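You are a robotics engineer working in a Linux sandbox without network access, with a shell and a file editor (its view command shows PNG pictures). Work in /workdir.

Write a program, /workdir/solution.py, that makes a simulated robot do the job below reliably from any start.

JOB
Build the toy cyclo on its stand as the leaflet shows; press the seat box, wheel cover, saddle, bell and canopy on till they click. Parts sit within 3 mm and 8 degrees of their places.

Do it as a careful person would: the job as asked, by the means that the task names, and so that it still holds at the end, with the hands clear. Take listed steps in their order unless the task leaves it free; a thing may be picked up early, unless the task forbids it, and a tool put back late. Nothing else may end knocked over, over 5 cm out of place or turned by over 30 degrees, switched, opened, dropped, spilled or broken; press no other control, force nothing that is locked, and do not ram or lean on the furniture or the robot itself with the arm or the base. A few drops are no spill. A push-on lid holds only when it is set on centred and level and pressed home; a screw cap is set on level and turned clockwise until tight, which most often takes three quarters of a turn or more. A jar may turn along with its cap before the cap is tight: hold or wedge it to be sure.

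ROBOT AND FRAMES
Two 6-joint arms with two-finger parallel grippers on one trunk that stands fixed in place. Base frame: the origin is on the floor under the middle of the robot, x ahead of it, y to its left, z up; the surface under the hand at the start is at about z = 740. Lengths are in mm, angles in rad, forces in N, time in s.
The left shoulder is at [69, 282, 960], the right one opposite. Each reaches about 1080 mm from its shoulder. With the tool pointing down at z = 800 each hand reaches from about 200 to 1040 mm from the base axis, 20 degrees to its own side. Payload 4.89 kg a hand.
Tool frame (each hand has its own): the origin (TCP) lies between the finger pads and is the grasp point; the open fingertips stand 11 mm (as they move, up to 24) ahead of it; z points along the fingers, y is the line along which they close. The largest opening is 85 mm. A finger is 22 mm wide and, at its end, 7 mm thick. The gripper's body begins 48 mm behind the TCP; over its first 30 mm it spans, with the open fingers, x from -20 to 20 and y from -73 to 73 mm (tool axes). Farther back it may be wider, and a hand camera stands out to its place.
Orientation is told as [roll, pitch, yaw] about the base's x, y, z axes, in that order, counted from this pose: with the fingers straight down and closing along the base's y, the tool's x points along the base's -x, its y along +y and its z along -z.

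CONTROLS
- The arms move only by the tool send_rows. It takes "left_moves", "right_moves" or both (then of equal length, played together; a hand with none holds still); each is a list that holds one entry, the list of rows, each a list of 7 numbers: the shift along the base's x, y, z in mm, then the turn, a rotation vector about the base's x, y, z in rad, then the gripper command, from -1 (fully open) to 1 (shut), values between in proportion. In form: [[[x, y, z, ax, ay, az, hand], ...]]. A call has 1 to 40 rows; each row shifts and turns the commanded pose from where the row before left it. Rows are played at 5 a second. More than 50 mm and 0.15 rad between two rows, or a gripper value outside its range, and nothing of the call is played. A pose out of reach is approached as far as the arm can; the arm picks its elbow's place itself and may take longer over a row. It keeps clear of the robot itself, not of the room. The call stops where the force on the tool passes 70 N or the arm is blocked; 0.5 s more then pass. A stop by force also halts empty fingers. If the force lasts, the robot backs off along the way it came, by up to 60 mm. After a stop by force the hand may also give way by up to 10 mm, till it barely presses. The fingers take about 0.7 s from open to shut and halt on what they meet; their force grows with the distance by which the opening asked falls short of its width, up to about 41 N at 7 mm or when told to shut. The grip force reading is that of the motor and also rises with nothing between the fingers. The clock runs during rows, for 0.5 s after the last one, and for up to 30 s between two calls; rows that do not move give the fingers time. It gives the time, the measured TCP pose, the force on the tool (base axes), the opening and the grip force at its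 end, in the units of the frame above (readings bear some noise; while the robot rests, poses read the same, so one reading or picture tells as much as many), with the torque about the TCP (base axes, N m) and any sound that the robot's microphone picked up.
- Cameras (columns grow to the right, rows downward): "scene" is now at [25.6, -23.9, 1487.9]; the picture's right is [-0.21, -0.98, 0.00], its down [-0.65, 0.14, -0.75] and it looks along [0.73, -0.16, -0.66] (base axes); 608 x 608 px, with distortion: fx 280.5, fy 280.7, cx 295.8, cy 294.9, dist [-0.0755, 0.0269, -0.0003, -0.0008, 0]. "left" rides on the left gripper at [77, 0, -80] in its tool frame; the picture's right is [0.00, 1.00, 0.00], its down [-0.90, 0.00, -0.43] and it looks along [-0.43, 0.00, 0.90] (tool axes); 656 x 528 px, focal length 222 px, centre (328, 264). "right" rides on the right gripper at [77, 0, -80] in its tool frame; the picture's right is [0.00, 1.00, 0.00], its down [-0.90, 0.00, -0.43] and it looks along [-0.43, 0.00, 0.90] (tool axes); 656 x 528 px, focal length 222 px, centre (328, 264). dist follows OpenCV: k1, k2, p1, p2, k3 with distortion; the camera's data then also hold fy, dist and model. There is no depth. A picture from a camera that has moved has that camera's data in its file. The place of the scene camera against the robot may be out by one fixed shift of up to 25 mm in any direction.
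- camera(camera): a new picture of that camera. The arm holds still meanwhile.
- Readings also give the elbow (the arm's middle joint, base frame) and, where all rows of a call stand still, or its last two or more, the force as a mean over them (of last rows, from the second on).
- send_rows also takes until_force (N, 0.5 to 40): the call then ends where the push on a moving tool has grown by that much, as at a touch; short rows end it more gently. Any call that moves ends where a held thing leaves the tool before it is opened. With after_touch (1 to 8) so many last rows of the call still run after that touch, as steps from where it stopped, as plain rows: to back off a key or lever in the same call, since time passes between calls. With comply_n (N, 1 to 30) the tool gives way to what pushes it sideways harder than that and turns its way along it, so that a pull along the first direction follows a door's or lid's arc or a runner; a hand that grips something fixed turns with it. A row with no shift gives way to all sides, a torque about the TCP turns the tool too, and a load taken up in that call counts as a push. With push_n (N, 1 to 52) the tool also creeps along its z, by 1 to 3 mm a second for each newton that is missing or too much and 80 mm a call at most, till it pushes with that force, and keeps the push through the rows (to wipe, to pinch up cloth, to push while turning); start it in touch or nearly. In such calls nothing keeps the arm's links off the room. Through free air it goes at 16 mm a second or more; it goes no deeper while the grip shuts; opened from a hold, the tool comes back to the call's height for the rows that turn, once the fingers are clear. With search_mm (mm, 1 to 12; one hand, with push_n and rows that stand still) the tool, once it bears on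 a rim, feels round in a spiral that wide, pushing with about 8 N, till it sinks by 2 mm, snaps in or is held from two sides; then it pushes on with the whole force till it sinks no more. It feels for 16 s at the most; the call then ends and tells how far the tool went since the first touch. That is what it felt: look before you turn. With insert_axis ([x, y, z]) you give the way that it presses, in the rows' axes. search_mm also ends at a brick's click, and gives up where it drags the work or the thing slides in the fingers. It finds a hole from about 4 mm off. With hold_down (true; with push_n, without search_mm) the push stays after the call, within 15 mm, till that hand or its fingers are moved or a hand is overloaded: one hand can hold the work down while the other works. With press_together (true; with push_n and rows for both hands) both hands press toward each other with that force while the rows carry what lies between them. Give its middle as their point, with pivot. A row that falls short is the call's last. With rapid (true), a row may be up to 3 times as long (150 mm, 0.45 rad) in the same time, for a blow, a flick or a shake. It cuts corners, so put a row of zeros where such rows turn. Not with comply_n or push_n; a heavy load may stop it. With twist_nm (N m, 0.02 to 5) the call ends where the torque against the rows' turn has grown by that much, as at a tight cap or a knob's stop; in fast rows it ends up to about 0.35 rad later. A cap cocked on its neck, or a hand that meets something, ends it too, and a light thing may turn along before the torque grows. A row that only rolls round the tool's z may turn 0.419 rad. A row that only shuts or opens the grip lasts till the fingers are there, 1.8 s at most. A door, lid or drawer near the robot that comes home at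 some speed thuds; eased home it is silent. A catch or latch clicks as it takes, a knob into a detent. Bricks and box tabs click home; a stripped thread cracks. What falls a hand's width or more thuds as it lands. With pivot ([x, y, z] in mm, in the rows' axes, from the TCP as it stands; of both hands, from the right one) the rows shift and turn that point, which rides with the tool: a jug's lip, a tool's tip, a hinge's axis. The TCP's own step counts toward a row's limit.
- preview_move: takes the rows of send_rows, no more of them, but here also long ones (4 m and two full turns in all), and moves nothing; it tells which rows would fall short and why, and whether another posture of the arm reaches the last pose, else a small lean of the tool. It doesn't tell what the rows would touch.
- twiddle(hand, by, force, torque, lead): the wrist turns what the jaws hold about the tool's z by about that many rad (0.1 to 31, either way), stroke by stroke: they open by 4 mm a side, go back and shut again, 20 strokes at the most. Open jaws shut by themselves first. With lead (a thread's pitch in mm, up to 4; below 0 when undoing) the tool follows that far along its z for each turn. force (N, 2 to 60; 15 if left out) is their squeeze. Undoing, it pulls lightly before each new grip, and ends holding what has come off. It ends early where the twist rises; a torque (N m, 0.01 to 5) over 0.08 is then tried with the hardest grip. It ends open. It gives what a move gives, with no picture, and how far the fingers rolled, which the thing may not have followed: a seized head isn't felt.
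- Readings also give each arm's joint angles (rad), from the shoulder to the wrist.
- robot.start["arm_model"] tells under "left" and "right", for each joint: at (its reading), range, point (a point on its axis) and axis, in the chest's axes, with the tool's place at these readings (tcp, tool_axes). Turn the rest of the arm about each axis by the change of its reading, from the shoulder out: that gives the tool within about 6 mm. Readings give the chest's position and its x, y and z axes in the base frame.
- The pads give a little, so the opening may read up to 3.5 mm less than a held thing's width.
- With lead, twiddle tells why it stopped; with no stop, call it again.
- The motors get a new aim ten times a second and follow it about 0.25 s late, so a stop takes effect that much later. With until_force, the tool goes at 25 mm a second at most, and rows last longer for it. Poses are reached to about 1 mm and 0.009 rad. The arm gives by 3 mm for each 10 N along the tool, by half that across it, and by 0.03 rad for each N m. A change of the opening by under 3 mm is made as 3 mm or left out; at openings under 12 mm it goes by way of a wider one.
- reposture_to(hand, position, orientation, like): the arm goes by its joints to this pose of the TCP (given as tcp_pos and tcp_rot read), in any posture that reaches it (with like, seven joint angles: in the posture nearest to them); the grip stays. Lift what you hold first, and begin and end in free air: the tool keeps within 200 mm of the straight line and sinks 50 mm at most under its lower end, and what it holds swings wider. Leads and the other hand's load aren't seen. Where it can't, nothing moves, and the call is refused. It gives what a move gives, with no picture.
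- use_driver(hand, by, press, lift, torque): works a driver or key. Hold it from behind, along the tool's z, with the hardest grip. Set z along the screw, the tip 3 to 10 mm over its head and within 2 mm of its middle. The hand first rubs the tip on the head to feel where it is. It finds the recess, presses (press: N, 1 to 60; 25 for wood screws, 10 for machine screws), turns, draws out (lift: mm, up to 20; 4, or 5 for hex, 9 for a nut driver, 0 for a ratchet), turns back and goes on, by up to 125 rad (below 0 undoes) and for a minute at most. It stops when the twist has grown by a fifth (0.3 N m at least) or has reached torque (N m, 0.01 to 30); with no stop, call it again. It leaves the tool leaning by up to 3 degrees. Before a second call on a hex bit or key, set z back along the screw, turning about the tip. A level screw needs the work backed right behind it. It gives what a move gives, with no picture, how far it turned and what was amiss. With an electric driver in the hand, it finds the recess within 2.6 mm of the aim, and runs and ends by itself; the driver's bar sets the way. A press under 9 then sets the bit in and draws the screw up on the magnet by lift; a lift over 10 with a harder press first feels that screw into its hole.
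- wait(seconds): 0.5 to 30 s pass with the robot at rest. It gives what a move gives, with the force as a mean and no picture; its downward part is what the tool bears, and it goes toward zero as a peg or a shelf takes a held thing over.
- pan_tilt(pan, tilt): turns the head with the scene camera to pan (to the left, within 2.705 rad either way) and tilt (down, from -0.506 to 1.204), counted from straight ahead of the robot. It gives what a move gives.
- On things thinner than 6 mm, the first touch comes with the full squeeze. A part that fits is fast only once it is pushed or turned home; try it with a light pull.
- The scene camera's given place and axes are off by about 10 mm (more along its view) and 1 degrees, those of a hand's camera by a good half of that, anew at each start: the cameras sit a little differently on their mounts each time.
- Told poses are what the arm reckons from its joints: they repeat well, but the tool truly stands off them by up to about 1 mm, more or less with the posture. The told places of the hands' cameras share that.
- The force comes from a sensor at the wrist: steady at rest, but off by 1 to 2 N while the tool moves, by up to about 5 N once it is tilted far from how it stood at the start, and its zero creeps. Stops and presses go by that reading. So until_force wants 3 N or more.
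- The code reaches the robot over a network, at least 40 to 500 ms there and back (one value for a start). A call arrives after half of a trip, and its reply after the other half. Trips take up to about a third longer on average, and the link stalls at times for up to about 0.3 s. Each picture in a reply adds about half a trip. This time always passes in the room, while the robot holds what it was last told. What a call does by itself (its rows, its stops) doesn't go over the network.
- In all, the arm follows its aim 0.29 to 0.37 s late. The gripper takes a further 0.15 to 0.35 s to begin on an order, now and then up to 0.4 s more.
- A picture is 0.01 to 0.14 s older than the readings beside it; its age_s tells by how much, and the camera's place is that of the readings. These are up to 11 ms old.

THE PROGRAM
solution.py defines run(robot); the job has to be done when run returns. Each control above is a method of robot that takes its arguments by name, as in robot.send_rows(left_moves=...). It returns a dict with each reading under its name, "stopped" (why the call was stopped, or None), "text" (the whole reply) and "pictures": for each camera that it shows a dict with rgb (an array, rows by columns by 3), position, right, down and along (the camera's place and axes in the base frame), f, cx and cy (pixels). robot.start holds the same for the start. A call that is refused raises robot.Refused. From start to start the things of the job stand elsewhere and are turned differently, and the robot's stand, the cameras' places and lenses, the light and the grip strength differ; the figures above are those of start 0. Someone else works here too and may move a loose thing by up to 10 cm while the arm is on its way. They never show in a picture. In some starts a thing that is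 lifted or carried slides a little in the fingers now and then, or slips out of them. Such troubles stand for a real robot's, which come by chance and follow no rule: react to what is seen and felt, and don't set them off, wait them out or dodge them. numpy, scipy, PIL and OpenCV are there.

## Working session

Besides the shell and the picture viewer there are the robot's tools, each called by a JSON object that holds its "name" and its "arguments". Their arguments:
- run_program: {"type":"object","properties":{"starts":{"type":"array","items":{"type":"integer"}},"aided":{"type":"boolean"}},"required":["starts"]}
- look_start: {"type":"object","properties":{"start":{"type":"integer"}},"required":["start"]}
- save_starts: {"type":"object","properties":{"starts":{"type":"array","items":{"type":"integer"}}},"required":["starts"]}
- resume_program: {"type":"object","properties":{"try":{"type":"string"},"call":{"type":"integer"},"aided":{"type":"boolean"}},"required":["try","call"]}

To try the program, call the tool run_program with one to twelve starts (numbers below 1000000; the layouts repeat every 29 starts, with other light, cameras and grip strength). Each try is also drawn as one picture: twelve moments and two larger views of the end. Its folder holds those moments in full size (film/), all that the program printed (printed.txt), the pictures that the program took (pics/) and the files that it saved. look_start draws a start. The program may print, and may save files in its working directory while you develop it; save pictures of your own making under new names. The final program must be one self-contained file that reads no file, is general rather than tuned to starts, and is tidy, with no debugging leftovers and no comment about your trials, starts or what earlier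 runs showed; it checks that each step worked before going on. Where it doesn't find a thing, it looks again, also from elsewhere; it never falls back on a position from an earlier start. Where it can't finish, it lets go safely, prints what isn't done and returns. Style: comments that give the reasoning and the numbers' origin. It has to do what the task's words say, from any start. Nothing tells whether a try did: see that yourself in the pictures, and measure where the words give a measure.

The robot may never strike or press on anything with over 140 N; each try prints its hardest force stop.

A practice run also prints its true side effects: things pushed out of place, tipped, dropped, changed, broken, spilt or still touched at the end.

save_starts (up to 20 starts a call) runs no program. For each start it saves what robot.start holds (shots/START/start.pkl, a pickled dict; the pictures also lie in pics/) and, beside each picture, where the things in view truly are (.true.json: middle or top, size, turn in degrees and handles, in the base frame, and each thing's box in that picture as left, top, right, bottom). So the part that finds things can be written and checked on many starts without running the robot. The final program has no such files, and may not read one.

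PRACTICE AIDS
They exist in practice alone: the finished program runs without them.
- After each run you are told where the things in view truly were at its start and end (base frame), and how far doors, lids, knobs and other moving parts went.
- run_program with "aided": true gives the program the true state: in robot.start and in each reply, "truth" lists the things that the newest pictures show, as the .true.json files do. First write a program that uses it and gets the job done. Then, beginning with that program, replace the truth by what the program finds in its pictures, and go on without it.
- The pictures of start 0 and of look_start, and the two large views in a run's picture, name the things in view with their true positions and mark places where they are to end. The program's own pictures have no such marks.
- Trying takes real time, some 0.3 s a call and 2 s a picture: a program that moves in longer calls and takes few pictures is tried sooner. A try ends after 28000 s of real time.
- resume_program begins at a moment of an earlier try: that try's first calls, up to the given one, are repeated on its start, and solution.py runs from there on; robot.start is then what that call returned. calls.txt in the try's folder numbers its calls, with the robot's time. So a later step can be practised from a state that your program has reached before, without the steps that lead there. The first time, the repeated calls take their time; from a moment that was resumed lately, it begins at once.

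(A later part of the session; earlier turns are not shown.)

```bash
cd /workdir && for s in 62 64 67 68; do echo == $s; cut -c1-200 runs/020_start$s/printed.txt | head -$([ $s = 67 ] && echo 48 || ([ $s = 64 ] && echo 30 || ([ $s = 62 ] && echo 26 || echo 10))); done
```

```text
== 62
   mounts ['[-1.9  7.4  4.2] [-0.1 -0.3  0.2]', '[0.4 1.  6.3] [-0.2  0.5  0.3]'] stand [669.8  72.4 739.9] [ -0.  -0. -90.]
[28] frame: left FINAL w=21.8 open 42/42 tilt 0/0 cost 1.5 at [559. 149.] (2.5s)
[47] front wheel pair: left FINAL w=9.3 open 29/29 tilt 15/0 cost 1.4 at [815. 325.] (0.6s)
   [60] SLID [ 0.87 -0.39  3.41] [ 0.13 -3.5   0.13] shift [-0.14  0.12  0.18] sup 0.65/70 0.71/90 0.73/95 0.71/92 of 339
   [68] seat front wheel pair [ 0.43  0.24 -1.71] [-1.15 -0.12 -0.2 ] sup 0.73/311
[68] pedal crank: left FINAL w=36 open 56/56 tilt 15/0 cost 2.0 at [624. 326.] (2.2s)
[87] single wheel: left FINAL w=9.3 open 29/29 tilt 15/0 cost 2.2 at [710. 326.] (1.7s)
[107] seat box: right FINAL w=67.6 open 85/82 tilt 0/0 cost 1.5 at [ 578. -420.] (0.5s)
   [127] seat seat box [0.26 0.88 1.25] [0.38 0.07 0.02] sup 0.67/132
   HEARD 132 snap 8
[134] wheel cover: right FINAL w=46.8 open 67/67 tilt 0/0 cost 1.0 at [ 540. -180.] (0.2s)
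   [145] SLID [-0.68 -0.29  6.78] [ 0.16 -0.33 -0.21] shift [ 0.24 -0.5   0.33] sup 0.45/12 0.74/54 0.12/-46 0.76/56 0.77/58 of 135
   [150] touch 4 N at [-0.61  0.07  5.92]
   HEARD 168 snap 30
[171] footrest: right FINAL w=53.6 open 61/74 tilt 0/0 cost 2.1 at [ 766. -105.] (2.9s)
   [189] touch 4 N at [-0.29 -0.04  9.58]
[193] saddle: right via [480.  -22.8 740. ] [ 0.  0. 90.] w=43.2 open 63/63 tilt 46/45 cost 7.2 at [ 861. -120.] (1.7s)
[210] saddle: right FINAL w=43.2 open 63/63 tilt 0/0 cost 0.9 at [480. -23.] (0.2s)
   HEARD 236 snap 12
[238] seat pad: right FINAL w=49.6 open 70/64 tilt 0/0 cost 1.3 at [ 729. -295.] (0.6s)
   [249] SLID [-1.4   0.12  4.73] [-0.05  0.13 -0.05] shift [ 0.4  -0.53 -0.37] sup 0.50/-2 0.80/5 0.37/-14 0.08/-20 0.57/-9 of 13
[257] handlebar: right FINAL w=19.8 open 40/40 tilt 0/0 cost 2.0 at [ 835. -316.] (1.1s)
   HEARD 268 thud 
   STOP 268 stopped in row 27 (right hand): the held thing left the tool; the commanded pose is now the measured [ 834.7 -316.7  768.4] [-0.  -0.3 92.5]
handlebar: stopped in row 27 (right hand): the held thing left the tool; the commanded pose is now the measured one
   [277] find handlebar (3 views, 4t, 4s) area 0.70 edges 0.70/331 [ 826.7 -197.5  750.2] [-132.    89.4  -96.2] mid [ 863. -171.  750.] {'centre': [863.0, -171.0, 750.0], 'yaw': -144.0, 'tilt': 90}
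== 64
   mounts ['[ 1.4  4.5 -2.8] [-0.4  0.2  0.6]', '[-0.9  5.6  2.6] [-0.2 -0.1  0.5]'] stand [619.5 121.7 740.2] [  0.   0. -90.]
[28] frame: left FINAL w=21.8 open 42/42 tilt 0/0 cost 1.4 at [554. 253.] (2.5s)
[47] front wheel pair: left FINAL w=9.3 open 29/29 tilt 14/0 cost 1.4 at [764. 373.] (0.8s)
   [59] grip [ 1.03  0.17 -0.39] [-0.28  0.44 -0.28] shift [ 0.1  -0.36  0.56] sup 0.44/-2 0.44/-2 0.44/-3 0.47/7 0.12/-98 of 343
   [62] grip [ 0.21 -0.09  0.32] [ 0.14 -0.04 -0.32] shift [-0.11 -0.75 -0.08] sup 0.38/-23 0.39/-19 0.42/-9 0.35/-32 0.07/-106 of 334
   [67] seat front wheel pair [-0.48  1.7  -1.57] [ 1.3  -0.04  0.15] sup 0.53/304
[67] pedal crank: left FINAL w=36 open 56/56 tilt 15/0 cost 1.9 at [574. 375.] (2.0s)
   [81] grip [0.07 0.25 0.23] [-0.12  0.03 -0.02] shift [-0.26 -0.22 -0.04] sup 0.43/7 0.44/7 0.24/-21 0.41/2 0.32/-9 of 105
[86] single wheel: left FINAL w=9.3 open 29/29 tilt 15/0 cost 2.0 at [660. 375.] (2.7s)
   [102] grip [ 0.   -0.14  0.12] [ 0.1  -0.01  0.01] shift [-0.19 -0.21  0.19] sup 0.41/1 0.43/1 0.25/-4 0.43/1 0.20/-6 of 48
[107] seat box: right FINAL w=67.6 open 82/82 tilt 0/0 cost 1.7 at [ 665. -459.] (2.0s)
   HEARD 135 snap 16
[137] wheel cover: right FINAL w=46.8 open 67/67 tilt 0/0 cost 1.0 at [ 455. -378.] (0.2s)
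   HEARD 170 snap 30
   HEARD 172 pop 
wheel cover: the wheel cover isn't fast
   HEARD 186 snap 22
   HEARD 190 pop 
wheel cover: the wheel cover isn't fast
   HEARD 204 snap 22
   HEARD 208 pop 
wheel cover: the wheel cover isn't fast
[209] wheel cover: right via [ 430. -175.  740.] [ 0.  0. 90.] w=46.8 open 67/67 tilt 0/0 cost 1.0 at [ 620. -113.] (1.0s)
[225] single wheel: right FINAL w=9.3 open 29/29 tilt 0/0 cost 1.5 at [ 620. -113.] (3.7s)
   [229] find single wheel (1 views, 2t, 1s) area 0.71 edges 0.46/47 [ 620.9 -116.   789.2] [  4.7  24.5 -90.1] mid [ 621. -116.  789.] {'centre': [620.0, -114.0, 795.0], 'yaw': 90.0, 'tilt': 15}
wheel cover: the single wheel lies otherwise than planned
[229] single wheel: right FINAL w=9.3 open 29/29 tilt 6/0 cost 2.0 at [ 621. -116.] (6.2s)
   [232] find single wheel (1 views, 2t, 1s) area 0.55 edges 0.48/140 [ 618.9 -114.8  798.1] [ -0.7   6.6 -88. ] mid [ 619. -115.  798.] {'centre': [620.0, -114.0, 795.0], 'yaw': 90.0, 'tilt': 15}
single wheel: the single wheel lies otherwise than planned
[232] single wheel: right FINAL w=9.3 open 29/29 tilt 1/0 cost 1.4 at [ 619. -115.] (2.1s)
== 67
   mounts ['[-5.3  3.2  5.8] [ 0.  -0.6 -0.2]', '[-6.8  0.8 -2.4] [ 0.   0.3 -0. ]'] stand [669.6 -28.  740.1] [ -0.  -0. -90.]
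[28] frame: left FINAL w=21.8 open 27/42 tilt 0/0 cost 2.6 at [593. 166.] (6.2s)
   [40] SLID [-0.02 -0.21  5.15] [ 0.17 -1.18 -0.  ] shift [-0.1  -0.04 -0.08] sup 0.28/-74 0.86/249 0.86/249 0.09/-161 0.64/158 of 393
[48] front wheel pair: left FINAL w=9.3 open 29/29 tilt 14/0 cost 1.5 at [815. 225.] (1.0s)
   [59] SLID [-0.11 -0.28  7.8 ] [-0.02 -0.06 -0.06] shift [ 0.31 -0.44 -0.15] sup 0.21/-79 0.71/107 0.71/107 0.72/100 0.31/-45 of 339
[67] pedal crank: left FINAL w=36 open 56/56 tilt 15/0 cost 2.3 at [625. 226.] (6.8s)
[85] single wheel: left FINAL w=9.3 open 29/29 tilt 8/8 cost 3.0 at [710. 226.] (3.2s)
   [106] seat single wheel [ 0.97 -0.65  1.17] [-0.14  0.15 -0.4 ] sup 0.74/138
[106] seat box: right FINAL w=67.6 open 85/82 tilt 0/0 cost 1.4 at [ 484. -380.] (0.5s)
   [123] touch 4 N at [0.17 0.02 6.84]
   [124] touch 6 N at [0.07 0.02 6.34]
   [131] touch 4 N at [-0.15  0.32  6.25]
   HEARD 140 snap 8
[142] wheel cover: right FINAL w=46.8 open 67/67 tilt 0/0 cost 1.0 at [ 590. -518.] (0.1s)
   HEARD 174 snap 30
   HEARD 176 pop 
wheel cover: the wheel cover isn't fast
   HEARD 191 snap 30
footrest: no grasp reaches the footrest
   [203] find footrest (3 views, 7t, 5s) area 0.75 edges 0.76/205 [ 769.5 -303.3  740. ] [   0.3    0.5 -109.4] mid [ 771. -300.  760.] {'centre': [771.0, -300.0, 760.0], 'yaw': -109.0, 'tilt': 0}
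footrest: no grasp reaches the footrest
   [210] find footrest (3 views, 7t, 7s) area 0.78 edges 0.75/206 [ 769.7 -303.3  739.8] [   0.5    0.4 -109.4] mid [ 771. -300.  760.] {'centre': [771.0, -300.0, 760.0], 'yaw': -109.0, 'tilt': 0}
footrest: no grasp reaches the footrest
   [217] find footrest (3 views, 7t, 5s) area 0.78 edges 0.76/207 [ 769.5 -303.4  740.5] [   0.3    0.6 -109.1] mid [ 771. -300.  761.] {'centre': [771.0, -300.0, 760.0], 'yaw': -109.0, 'tilt': 0}
[217] footrest: right FINAL w=53.6 open 74/74 tilt 1/0 cost 5.5 at [ 769. -303.] (1.4s)
   [229] SLID [-3.74 -0.32  5.84] [ 0.13  7.62 -0.03] shift [ 0.9  -0.61  0.13] sup 0.60/5 0.68/14 0.16/-49 0.17/-64 0.76/23 of 93
   [232] SLID [ 3.65 -0.1  -2.71] [ 0.02 -2.13  0.08] shift [ 1.13 -0.55 -0.08] sup 0.75/12 0.84/51 0.45/-18 0.04/-17 0.28/-39 of 98
   [234] SLID [-0.17  0.21 -1.57] [-0.11 -7.72 -0.07] shift [ 0.81 -0.61  0.1 ] sup 0.60/38 0.72/54 0.31/-34 0.15/-16 0.09/-21 of 133
[241] saddle: right via [482.2 -66.4 749.9] [85.2  0.   0. ] w=37.8 open 58/58 tilt 10/5 cost 1.5 at [ 810. -584.] (2.1s)
[257] saddle: right via [480.  -47.8 740. ] [ 0.  0. 90.] w=43.2 open 63/63 tilt 40/45 cost 5.7 at [482. -66.] (2.2s)
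   [260] find saddle (1 views, 6t, 1s) area 0.91 edges 0.81/128 [481.6 -67.6 752.8] [89.7 -9.2 -0.5] mid [ 479. -101.  753.] {'centre': [479.0, -101.0, 753.0], 'yaw': -1.0, 'tilt': 90}
saddle: the saddle lies otherwise than planned
[260] saddle: right via [480.  -47.8 740. ] [ 0.  0. 90.] w=43.2 open 63/63 tilt 45/45 cost 6.8 at [482. -68.] (2.3s)
[276] saddle: right FINAL w=43.2 open 63/63 tilt 0/0 cost 0.9 at [480. -48.] (0.2s)
   [287] SLID [-0.31  0.33 -1.12] [-0.3   1.57 -0.02] shift [ 0.82 -0.39 -0.18] sup 0.74/32 0.84/38 0.15/-14 0.33/4 0.55/21 of 59
   HEARD 303 snap 22
[305] seat pad: right FINAL w=49.6 open 70/64 tilt 0/0 cost 1.3 at [ 817. -154.] (0.4s)
   [316] SLID [-0.89 -0.33 -0.49] [0.1  0.17 0.11] shift [ 1.08 -0.53  0.25] sup 0.80/-7 0.89/-2 0.36/-15 0.45/-9 0.36/-15 of 10
   [321] touch 4 N at [-0.52  0.04  0.72]
[324] handlebar: right FINAL w=19.8 open 40/40 tilt 0/0 cost 2.0 at [ 618. -413.] (1.0s)
[344] bell: right FINAL w=17.9 open 38/38 tilt 0/0 cost 1.5 at [ 745. -477.] (1.8s)
   HEARD 368 snap 8
[370] backrest: right FINAL w=53.8 open 74/74 tilt 0/0 cost 0.9 at [ 749. -420.] (0.1s)
   [388] seat backrest [-0.28  0.26  0.12] [ 0.07  0.48 -0.23] sup 0.42/93
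[388] canopy: right FINAL w=53.8 open 74/74 tilt 0/0 cost 1.5 at [772. 106.] (1.1s)
   HEARD 409 snap, pop 30
   HEARD 410 snap 2
   [414] seat canopy [-4.38 -0.31 -1.39] [-0.29 -1.78  0.09] sup 0.95/458
== 68
   mounts ['[ 1.5 -0.6  3.1] [-0.2  0.1 -0.2]', '[ 1.2 -0.8 -2.2] [-0.3  0.5  0.3]'] stand [719.7  72.2 740.1] [ -0.    0.1 -90. ]
[28] frame: left FINAL w=21.8 open 42/42 tilt 0/0 cost 1.5 at [643. 201.] (1.2s)
[47] front wheel pair: left FINAL w=9.3 open 29/29 tilt 15/0 cost 1.4 at [865. 324.] (0.8s)
[68] pedal crank: left FINAL w=36 open 56/56 tilt 15/0 cost 2.1 at [675. 325.] (2.4s)
[87] single wheel: left FINAL w=9.3 open 29/29 tilt 15/0 cost 2.2 at [760. 325.] (2.1s)
   [107] seat single wheel [-0.58  0.32  0.7 ] [ 1.62 -0.06 -0.87] sup 0.32/84
[107] seat box: right FINAL w=67.6 open 85/82 tilt 7/7 cost 2.2 at [ 941. -188.] (1.0s)
   HEARD 135 snap 22
[137] wheel cover: right FINAL w=46.8 open 67/67 tilt 0/0 cost 1.0 at [546. -82.] (0.3s)
   HEARD 169 snap 22
```

```bash
cd /workdir && ls && wc -l src/*.py && cat mk.sh && cat src/a_geom.py src/b_paint.py src/c_parts.py
```

```text
ba.py
ba2.py
ba3.py
chk.py
col.py
colours.pkl
dev.py
e1.py
e2.py
ed1.py
ed2.py
ex.py
fit8.pkl
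lib0.py
lib1.py
lk.py
lp.py
lv.py
mk.sh
models.py
mont.py
o1.txt
o2.txt
p1.py
p2.py
p3.py
p4.py
p5.py
pics
poses29.pkl
poses32.pkl
poses34.pkl
poses36.pkl
poses37.pkl
poses40.pkl
poses42.pkl
poses45.pkl
poses51.pkl
poses52.pkl
r1.py
r2.py
r3.py
r4.py
r5.py
res.py
runs
sb.py
shots
solution.py
src
src_old
src_v1
src_v2
src_v3
st.pkl
st2.pkl
start0
sv.py
sv2.py
t1.py
t10.py
t11.py
t12.py
t13.py
t14.py
t15.py
t2.py
t3.py
t4.py
t5.py
t6.py
t7.py
t8.py
t9.py
tab.py
v
   226 src/a_geom.py
    14 src/b_paint.py
   158 src/c_parts.py
   228 src/d_vision.py
   269 src/e_find.py
   162 src/f_arm.py
   197 src/g_plan.py
   679 src/h_job.py
   101 src/z_dev.py
  2034 total
#!/bin/sh
cd /workdir; if [ "$1" = final ]; then cat src/[a-y]_*.py > solution.py; else cat src/[a-z]_*.py > solution.py; fi; python3 -c "import ast;ast.parse(open('solution.py').read())"; wc -l solution.py
import functools
import itertools
import re
from typing import NamedTuple

import cv2
import numpy as np
from scipy.spatial import ConvexHull, cKDTree
from scipy.spatial.transform import Rotation

# ----------------------------------------------------------------------------
# Poses: 4 x 4 matrices, mm and rad
# ----------------------------------------------------------------------------

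X, Y, Z = np.eye(3)
TOOL_DOWN = np.diag([-1.0, 1.0, -1.0])  # the tool's axes at roll = pitch = yaw = 0
DEG = np.pi / 180


def rot(vector):
    return cv2.Rodrigues(np.asarray(vector, float))[0]


def rotvec(matrix):
    return Rotation.from_matrix(matrix[:3, :3]).as_rotvec()


def swing_onto(a, b):
    """The shortest turn that lays direction a onto b."""
    return Rotation.align_vectors([b], [a])[0].as_matrix()


def pose(position=(0, 0, 0), axes=np.eye(3)):
    T = np.eye(4)
    T[:3, :3], T[:3, 3] = axes, position
    return T


def inv(T):
    return pose(-T[:3, :3].T @ T[:3, 3], T[:3, :3].T)


def apply(T, points):
    return np.asarray(points, float) @ T[:3, :3].T + T[:3, 3]


def shifted(T, by):
    return pose(T[:3, 3] + by, T[:3, :3])


def turned(T, vector, about):
    R = rot(vector)
    return pose(about + R @ (T[:3, 3] - about), R @ T[:3, :3])


def between(A, B, share):
    turn = rotvec(B[:3, :3] @ A[:3, :3].T)
    return pose(A[:3, 3] + share * (B[:3, 3] - A[:3, 3]), rot(share * turn) @ A[:3, :3])


def gap(A, B):
    """Distance and angle between two poses."""
    return norm(A[:3, 3] - B[:3, 3]), norm(rotvec(A[:3, :3] @ B[:3, :3].T))


def norm(v):
    return np.linalg.norm(v, axis=-1)


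def unit(v):
    return v / np.maximum(norm(v), 1e-9)[..., None]


def dot(a, b):
    return (a * b).sum(-1)


# ----------------------------------------------------------------------------
# Shapes: unions of convex solids
# ----------------------------------------------------------------------------

class Solid:
    """The convex body between two polygons with equally many corners."""

    def __init__(self, ring_a, ring_b, paint, bevel=0.5):
        a, b = np.array(ring_a, float), np.array(ring_b, float)
        n = len(a)
        self.corners = np.vstack([a, b])
        self.middle = self.corners.mean(0)
        self.low, self.high = self.corners.min(0), self.corners.max(0)
        self.paint, self.bevel = paint, bevel
        i = np.arange(n)
        j = (i + 1) % n
        caps = [np.cross(r - r.mean(0), r[j] - r.mean(0)).sum(0) for r in (a, b)]
        normals = unit(np.vstack([np.cross(b[j] - a[i], b[i] - a[j]), caps]))
        on_face = np.vstack([a, a[:1], b[:1]])
        self.normals = normals * np.sign(dot(normals, on_face - self.middle))[:, None]
        self.offsets = dot(self.normals, on_face)
        self.faces = [[k, m, n + m, n + k] for k, m in zip(i, j)] + [list(i), list(n + i)]
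        # Each edge: its two corners and its two faces.
        self.edges = np.vstack([np.c_[i, j, i, 0 * i + n], np.c_[n + i, n + j, i, 0 * i + n + 1],
                                np.c_[j, n + j, i, j]])

    def depth(self, points):
        """About the distance of points from the solid; below 0 inside."""
        return (points @ self.normals.T - self.offsets).max(1)


def prism(outline, axis, start, end, paint, bevel=0.5):
    """An outline, given in the two other axes, drawn out along axis 0, 1 or 2."""
    outline = np.array(outline, float)
    return Solid(np.insert(outline, axis, start, 1), np.insert(outline, axis, end, 1), paint, bevel)


def box(x0, x1, y0, y1, z0, z1, paint, bevel=0.5):
    return prism([(x0, y0), (x1, y0), (x1, y1), (x0, y1)], 2, z0, z1, paint, bevel)


def circle(u, v, radius, sides):
    angle = (np.arange(sides) + 0.5) * 2 * np.pi / sides
    return np.c_[u + radius * np.cos(angle), v + radius * np.sin(angle)]


def rod(axis, u, v, radius, start, end, paint, bevel=0.4, sides=16):
    return prism(circle(u, v, radius, sides), axis, start, end, paint, bevel)


class Shape:
    """Solids with sample points along their edges and over their skin."""

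    def __init__(self, solids, step=1.5):
        self.solids = solids
        self.corners = np.vstack([s.corners for s in solids])
        self.low, self.high = self.corners.min(0), self.corners.max(0)
        self.middle = (self.low + self.high) / 2
        self.radius = norm(self.corners - self.middle).max()
        self.lows = np.array([s.low for s in solids])
        self.highs = np.array([s.high for s in solids])
        self._sample_edges(step)
        self._sample_skin(2 * step)
        self.points = np.vstack([self.skin, self.edge_point[::2]])

    def depth(self, points):
        return np.min([s.depth(points) for s in self.solids], axis=0)

    def _sample_edges(self, step):
        rows, first = [], 0
        for s in self.solids:
            length = norm(s.corners[s.edges[:, 0]] - s.corners[s.edges[:, 1]])
            for (a, b, f, g), size in zip(s.edges, length):
                count = max(1, round(size / step))
                rows += [(first + a, first + b, (k + 0.5) / count, size / count, s.bevel,
                          *s.normals[f], *s.normals[g]) for k in range(count)]
            first += len(s.corners)
        rows = np.array(rows)
        a, b = self.corners[rows[:, 0].astype(int)], self.corners[rows[:, 1].astype(int)]
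        points = a + rows[:, 2:3] * (b - a)
        keep = self.depth(points) > -0.05
        rows = rows[keep]
        self.edge_point, self.edge_way = points[keep], unit(b - a)[keep]
        self.edge_length, self.edge_bevel = rows[:, 3], rows[:, 4]
        self.edge_face_a, self.edge_face_b = rows[:, 5:8], rows[:, 8:11]

    def _sample_skin(self, step):
        """Points spread evenly by area, without those buried in another solid."""
        rows = []
        for s in self.solids:
            face, tri = zip(*[(k, (f[0], f[m], f[m + 1]))
                              for k, f in enumerate(s.faces) for m in range(1, len(f) - 1)])
            a, b, c = s.corners[np.array(tri).T]
            area = np.cumsum(norm(np.cross(b - a, c - a)) / 2)
            count = max(6, round(area[-1] / step ** 2))
            k = np.arange(count) + 0.5
            pick = np.searchsorted(area, k / count * area[-1])
            u, v = k * 0.754878 % 1, k * 0.569840 % 1  # the R2 low-discrepancy sequence
            u, v = np.where(u + v > 1, 1 - u, u), np.where(u + v > 1, 1 - v, v)
            points = a[pick] + u[:, None] * (b - a)[pick] + v[:, None] * (c - a)[pick]
            rows.append(np.c_[points, s.normals[np.array(face)[pick]],
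                              np.full(count, area[-1] / count), np.full(count, PAINT[s.paint])])
        rows = np.vstack(rows)
        rows = rows[self.depth(rows[:, :3] + 0.05 * rows[:, 3:6]) > 0]
        self.skin, self.skin_normal = rows[:, :3], rows[:, 3:6]
        self.skin_area, self.skin_paint = rows[:, 6], rows[:, 7].astype(int)


def clearance(solids, T, points, enough=30.0):
    """How far the points stay from the solids at pose T."""
    local, least = apply(inv(T), points), enough
    for s in solids:
        near = local[((local > s.low - least) & (local < s.high + least)).all(1)]
        if len(near):
            least = min(least, s.depth(near).min())
    return least


def cast(eye, rays, bodies):
    """The first hit of unit rays on (shape, pose) bodies: distance, body, paint and normal."""
    count = len(rays)
    far, owner = np.full(count, np.inf), np.full(count, -1)
    paint, normal = np.full(count, PAINT["table"]), np.zeros((count, 3))
    for index, (shape, T) in enumerate(bodies):
        origin = apply(inv(T), eye)
        to_middle = shape.middle - origin
        local = rays @ T[:3, :3]
        near = np.flatnonzero(to_middle @ to_middle - (local @ to_middle) ** 2 < shape.radius ** 2)
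        if not len(near):
            continue
        local = np.where(np.abs(local[near]) < 1e-9, 1e-9, local[near])
        enter, leave = np.full((len(shape.solids), len(near)), 0.0), np.inf
        for axis in range(3):  # the solids' bounding boxes sort out most rays
            t0 = np.outer(shape.lows[:, axis] - origin[axis], 1 / local[:, axis])
            t1 = np.outer(shape.highs[:, axis] - origin[axis], 1 / local[:, axis])
            enter, leave = np.maximum(enter, np.minimum(t0, t1)), np.minimum(leave, np.maximum(t0, t1))
        for s, through in zip(shape.solids, enter <= leave):
            k = np.flatnonzero(through)
            if not len(k):
                continue
            slope = local[k] @ s.normals.T
            t = (s.offsets - s.normals @ origin) / np.where(np.abs(slope) < 1e-9, 1e-9, slope)
            entries = np.where(slope <= -1e-9, t, -np.inf)
            face, t_in = entries.argmax(1), entries.max(1)
            hit = (t_in > 0) & (t_in <= np.where(slope > -1e-9, t, np.inf).min(1)) & (t_in < far[near[k]])
            k = near[k[hit]]
            far[k], owner[k], paint[k] = t_in[hit], index, PAINT[s.paint]
            normal[k] = s.normals[face[hit]] @ T[:3, :3].T
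    return far, owner, paint, normal


# How each paint differs from the table top in a picture: in log brightness, log red/green
# and log green/blue (medians over the kit), and how far gloss spreads it toward plain grey.
PAINTS = {
    "table": (-0.08, 0.0, 0.0, 0.03), "green": (-0.73, -0.5, 0.09, 0.16), "blue": (-0.53, -0.38, -0.53, 0.13),
    "red": (-0.65, 0.7, -0.05, 0.24), "yellow": (-0.53, 0.15, 0.85, 0.18), "gold": (-0.69, 0.21, 0.74, 0.25),
    "orange": (-0.64, 0.45, 0.51, 0.14), "wood": (-0.41, 0.11, 0.2, 0.06), "brown": (-1.0, 0.17, -0.06, 0.11),
    "grey": (-0.5, -0.04, -0.12, 0.04), "black": (-1.3, -0.03, -0.12, 0.05), "cream": (-0.05, 0.0, 0.0, 0.03),
    "steel": (-0.45, -0.02, -0.08, 0.04), "paper": (0.15, -0.03, -0.12, 0.04), "hand": (-1.3, -0.03, -0.12, 0.05),
    "spokes": (-0.3, 0.0, 0.0, 0.03),
}
PAINT = {name: index for index, name in enumerate(PAINTS)}
TINTS, GLOSS = np.split(np.array(list(PAINTS.values())), [3], axis=1)


# ----------------------------------------------------------------------------
# The kit, as measured on the parts. Every part is drawn as it sits on the
# cyclo: x toward the rear, z up, its underside (or its axle) at z = 0.
# ----------------------------------------------------------------------------

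TABLE_Z = 740.0
PEG_HEIGHT = 10.0


def peg(x, y, z, radius=3.0):
    shaft, tip = circle(x, y, radius, 16), circle(x, y, radius - 1.2, 16)
    return [prism(shaft, 2, z, z + 7.9, "wood", 0),
            Solid(np.insert(shaft, 2, z + 7.9, 1), np.insert(tip, 2, z + 9.4, 1), "wood", 0)]


def square_peg(x, z):
    return [box(x - 3.8, x + 3.8, -3.8, 3.8, z, z + PEG_HEIGHT, "wood", 0.8)]


def grooved_bar(x0, x1, y0, y1, groove):
    return [box(x0, groove - 3.7, y0, y1, 0, 15.9, "green"),
            box(groove - 3.7, groove + 3.7, y0, y1, 0, 7.6, "green"),
            box(groove + 3.7, x1, y0, y1, 0, 15.9, "green")]


def wheel(y):
    return [rod(1, 0, 0, 39.9, y - 4.6, y + 4.6, "black", 1.5, 48),
            rod(1, 0, 0, 33.5, y - 4.65, y + 4.65, "spokes", 0, 32),
            rod(1, 0, 0, 6.5, y - 6, y + 6, "red")]


def arch(radius, start, corners):
    """The wheel cover's outline; its centre lies 5 mm below the cover's foot."""
    angle = np.linspace(start, np.pi - start, corners)
    return np.c_[radius * np.cos(angle), radius * np.sin(angle) - 5]


def mirrored(half):
    return half + [(x, -y) for x, y in half[::-1]]


def bell_ring(radius, z):
    return np.insert(circle(0, 0, radius, 24), 2, z, 1)


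def leaflet_panel(y0, y1, up0, up1, lift, paint):
    """A patch of the leaflet, which leans back by 30.4 degrees from its lower edge."""
    lean = pose(axes=rot(-30.4 * DEG * Y))
    corners = box(-3 if lift == 0 else 0, lift, y0, y1, up0, up1, paint).corners
    return Solid(apply(lean, corners[:4]), apply(lean, corners[4:]), paint, 0)


STAND = Shape(
    [box(-49.3, 294.4, -64.3, 64.3, 0, 12, "brown", 1.5), box(-6.6, 6.6, -21.8, 21.8, 12, 43.8, "wood", 0.8),
     box(165.3, 178.7, -8.7, 8.7, 12, 43.8, "wood", 0.8)] + peg(0, 0, 43.8, 4.7) + peg(172, 0, 43.8)
    + [rod(2, x, y, 3.5, 12, 12.8, "steel") for x in (-38, 283) for y in (-52, 52)], step=2.0)
RACK = Shape(
    [box(-20, 20, -115, 145, 0, 3.8, "wood")]
    + [box(x0, x1, y - half, y + half, z0, z1, "wood")
       for y, half in ((-85, 9), (-13, 4), (13, 4), (84, 5), (126, 5))
       for x0, x1, z0, z1 in ((-12, 12, 3.8, 42.6), (-12, -3.7, 42.6, 49.6), (3.7, 12, 42.6, 49.6))], step=2.0)
LEAFLET = Shape([leaflet_panel(-210, 210, 3, 303, 0, "paper"),
                 leaflet_panel(10, 193, 19, 88, 0.2, "brown")], step=5.0)

SHAPES = {
    "stand": STAND, "rack": RACK, "leaflet": LEAFLET,
    "frame": Shape(
        grooved_bar(-75, 38, -26.9, 26.9, 0) + grooved_bar(38, 142, -10.9, 10.9, 105)
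        + [box(142, 152, -19.9, 19.9, 0, 15.9, "green")]
        + grooved_bar(152, 228, 8.1, 19.9, 195) + grooved_bar(152, 228, -19.9, -8.1, 195)
        + square_peg(-57, 15.9) + square_peg(62, 15.9)
        + [s for x, y in ((-20, 0), (24, 14), (24, -14), (93, 0), (117, 0), (175, -14), (215, 14))
           for s in peg(x, y, 15.9)]),
    "single wheel": Shape(wheel(0) + [rod(1, 0, 0, 2.9, -20, 20, "steel")]),
    "pedal crank": Shape(
        [rod(1, 0, 0, 13.9, 12, 18, "orange", 0.5, 32), rod(1, 0, 0, 13.9, -18, -12, "orange", 0.5, 32),
         rod(1, 0, 0, 2.9, -12, 12, "steel"),
         box(8.2, 19.8, 18, 33.8, -2.7, 2.7, "black", 1), box(-19.8, -8.2, -33.8, -18, -2.7, 2.7, "black", 1)]),
    "front wheel pair": Shape(
        wheel(50) + wheel(-50) + [rod(1, 0, 0, 2.9, -28.5, 28.5, "steel"),
                                  rod(1, 0, 0, 5.9, 28.5, 44, "wood"), rod(1, 0, 0, 5.9, -44, -28.5, "wood")]),
    "wheel cover": Shape(
        [prism(arch(47.25, 0.106, 21), 1, 20.7, 23.4, "blue", 0),
         prism(arch(47.25, 0.106, 21), 1, -23.4, -20.7, "blue", 0),
         prism(arch(47.5, 0.59, 17), 1, -20.7, 20.7, "blue", 0),
         box(-30, 30, 7.5, 20.7, 0, 21.4, "blue"), box(-30, 30, -20.7, -7.5, 0, 21.4, "blue")]),
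    "seat box": Shape([box(-33.8, 33.8, -26.8, 26.8, 0, 27.8, "wood")] + square_peg(-8, 27.8)
                      + peg(27, 14, 27.8) + peg(27, -14, 27.8)),
    "footrest": Shape([box(-15.9, 15.9, -26.8, 26.8, 0, 15.9, "grey"),
                       prism([(-15.8, 15.9), (-9.1, 15.9), (-19.4, 40.3), (-23.8, 37.5)], 1, -26.8, 26.8, "grey")]),
    "saddle": Shape([box(-18.9, 18.9, -9.9, 9.9, 0, 13.8, "wood"), rod(2, 0, 0, 5, 13.8, 56.3, "wood", 0),
                     prism(mirrored([(-23.8, 5.2), (8.7, 14.6), (15.4, 13.9), (19.4, 8.8)]),
                           2, 56.3, 67.5, "brown", 1.5)]),
    "seat pad": Shape([box(-24.8, 24.8, -24.8, 24.8, 0, 16.9, "red", 1.5)]),
    "handlebar": Shape([box(-9.9, 9.9, -9.9, 9.9, 0, 79.9, "yellow", 1), rod(1, 0, 72, 4, -24, 24, "steel"),
                        rod(1, 0, 72, 5, 24, 42, "black"), rod(1, 0, 72, 5, -42, -24, "black")] + peg(0, 0, 79.9)),
    "bell": Shape([Solid(bell_ring(*a), bell_ring(*b), "gold", 0) for a, b in
                   itertools.pairwise([(9, 0), (9, 11.5), (8, 14.6), (4.5, 16.4)])], step=1.0),
    "backrest": Shape([box(-6.9, 6.9, -26.9, 26.9, 0, 79.8, "wood"), box(-11.8, -6.9, -22.7, 22.7, 22.3, 65, "red", 1.5)]
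                      + peg(0, 14, 79.8) + peg(0, -14, 79.8)),
    "canopy": Shape(
        [box(-41, 41, -27, 27, 16.3, 19, "cream"), box(-41, 41, 23.9, 26.9, 0, 16.3, "red"),
         box(-41, 41, -26.9, -23.9, 0, 16.3, "red"), box(-41, -38, -23.9, 23.9, 0, 16.3, "red"),
         box(27, 41, -23.9, 23.9, 0, 16.3, "cream")]
        + [box(x - 4, x + 4, -26, 26, 19, 19.1, "red", 0) for x in (-30, -12, 6, 24)]),
}

# Where the turning parts hang in their rack, each turned by 15 degrees about its axle.
IN_RACK = {name: pose((0, y, 45.7), rot(-15 * DEG * Y))
           for name, y in (("single wheel", 0), ("pedal crank", -85), ("front wheel pair", 105))}
SHAPES["loaded rack"] = Shape(RACK.solids + [Solid(*np.split(apply(T, s.corners), 2), s.paint, s.bevel)
                                             for name, T in IN_RACK.items() for s in SHAPES[name].solids], step=2.0)

# The turns that leave a part as it looks: so many about z, and any about a round part's axis.
SAME_AFTER = {name: [pose(axes=rot(2 * np.pi * k / count * Z)) for k in range(count)] for name, count in
              (dict.fromkeys(SHAPES, 1) | dict.fromkeys(["wheel cover", "handlebar", *IN_RACK], 2)
               | {"seat pad": 4, "bell": 12}).items()}
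ROUND = {"bell": Z, "single wheel": Y, "front wheel pair": Y}

# The leaflet's steps in order, with each part's place on the cyclo (origin: the frame's
# underside below the front axle). Within a step the leaflet leaves the order free.
PLACES = {
    "frame": (0, 0, 0),
    "front wheel pair": (0, 0, 10.5), "pedal crank": (105, 0, 10.5), "single wheel": (195, 0, 10.5),
    "seat box": (2, 0, 16), "wheel cover": (195, 0, 16),
    "footrest": (-57, 0, 16), "saddle": (105, 0, 16),
    "seat pad": (-6, 0, 44), "handlebar": (62, 0, 16),
    "bell": (62, 0, 96), "backrest": (29, 0, 44),
    "canopy": (-5, 0, 124),
}
SITS_ON = dict.fromkeys(PLACES, "frame") | {
    "frame": "stand", "seat pad": "seat box", "backrest": "seat box", "bell": "handlebar", "canopy": "backrest"}
CYCLO_ON_STAND = np.array([40, 0, 44])
# The parts that click, each with the point of its top that lies over its pegs.
CLICKING = {"seat box": (9.5, 0, 27.8), "wheel cover": (0, 0, 42.5), "saddle": (0, 0, 67.5),
            "bell": (0, 0, 16.4), "canopy": (34, 0, 19)}


def likeness(name, poses, T):
    """The cosines of the angles between T and a part at these poses, after each of SAME_AFTER."""
    turns = np.array([T[:3, :3].T @ poses[..., :3, :3] @ same[:3, :3] for same in SAME_AFTER[name]])
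    return turns @ ROUND[name] @ ROUND[name] if name in ROUND else (np.einsum("...ii", turns) - 1) / 2


def most_alike(name, T, U):
    """Of the poses in which a part looks as at T, the one that is turned most like U."""
    T = T @ SAME_AFTER[name][likeness(name, T, U).argmax()]
    if name in ROUND:
        return pose(T[:3, 3], swing_onto(U[:3, :3] @ ROUND[name], T[:3, :3] @ ROUND[name]) @ U[:3, :3])
    return T


def offset(name, T, U):
    """The distance between a part's middles at two poses, and the angle between them."""
    T, middle = most_alike(name, T, U), SHAPES[name].middle
    return norm(apply(T, middle) - apply(U, middle)), gap(T, U)[1]
```

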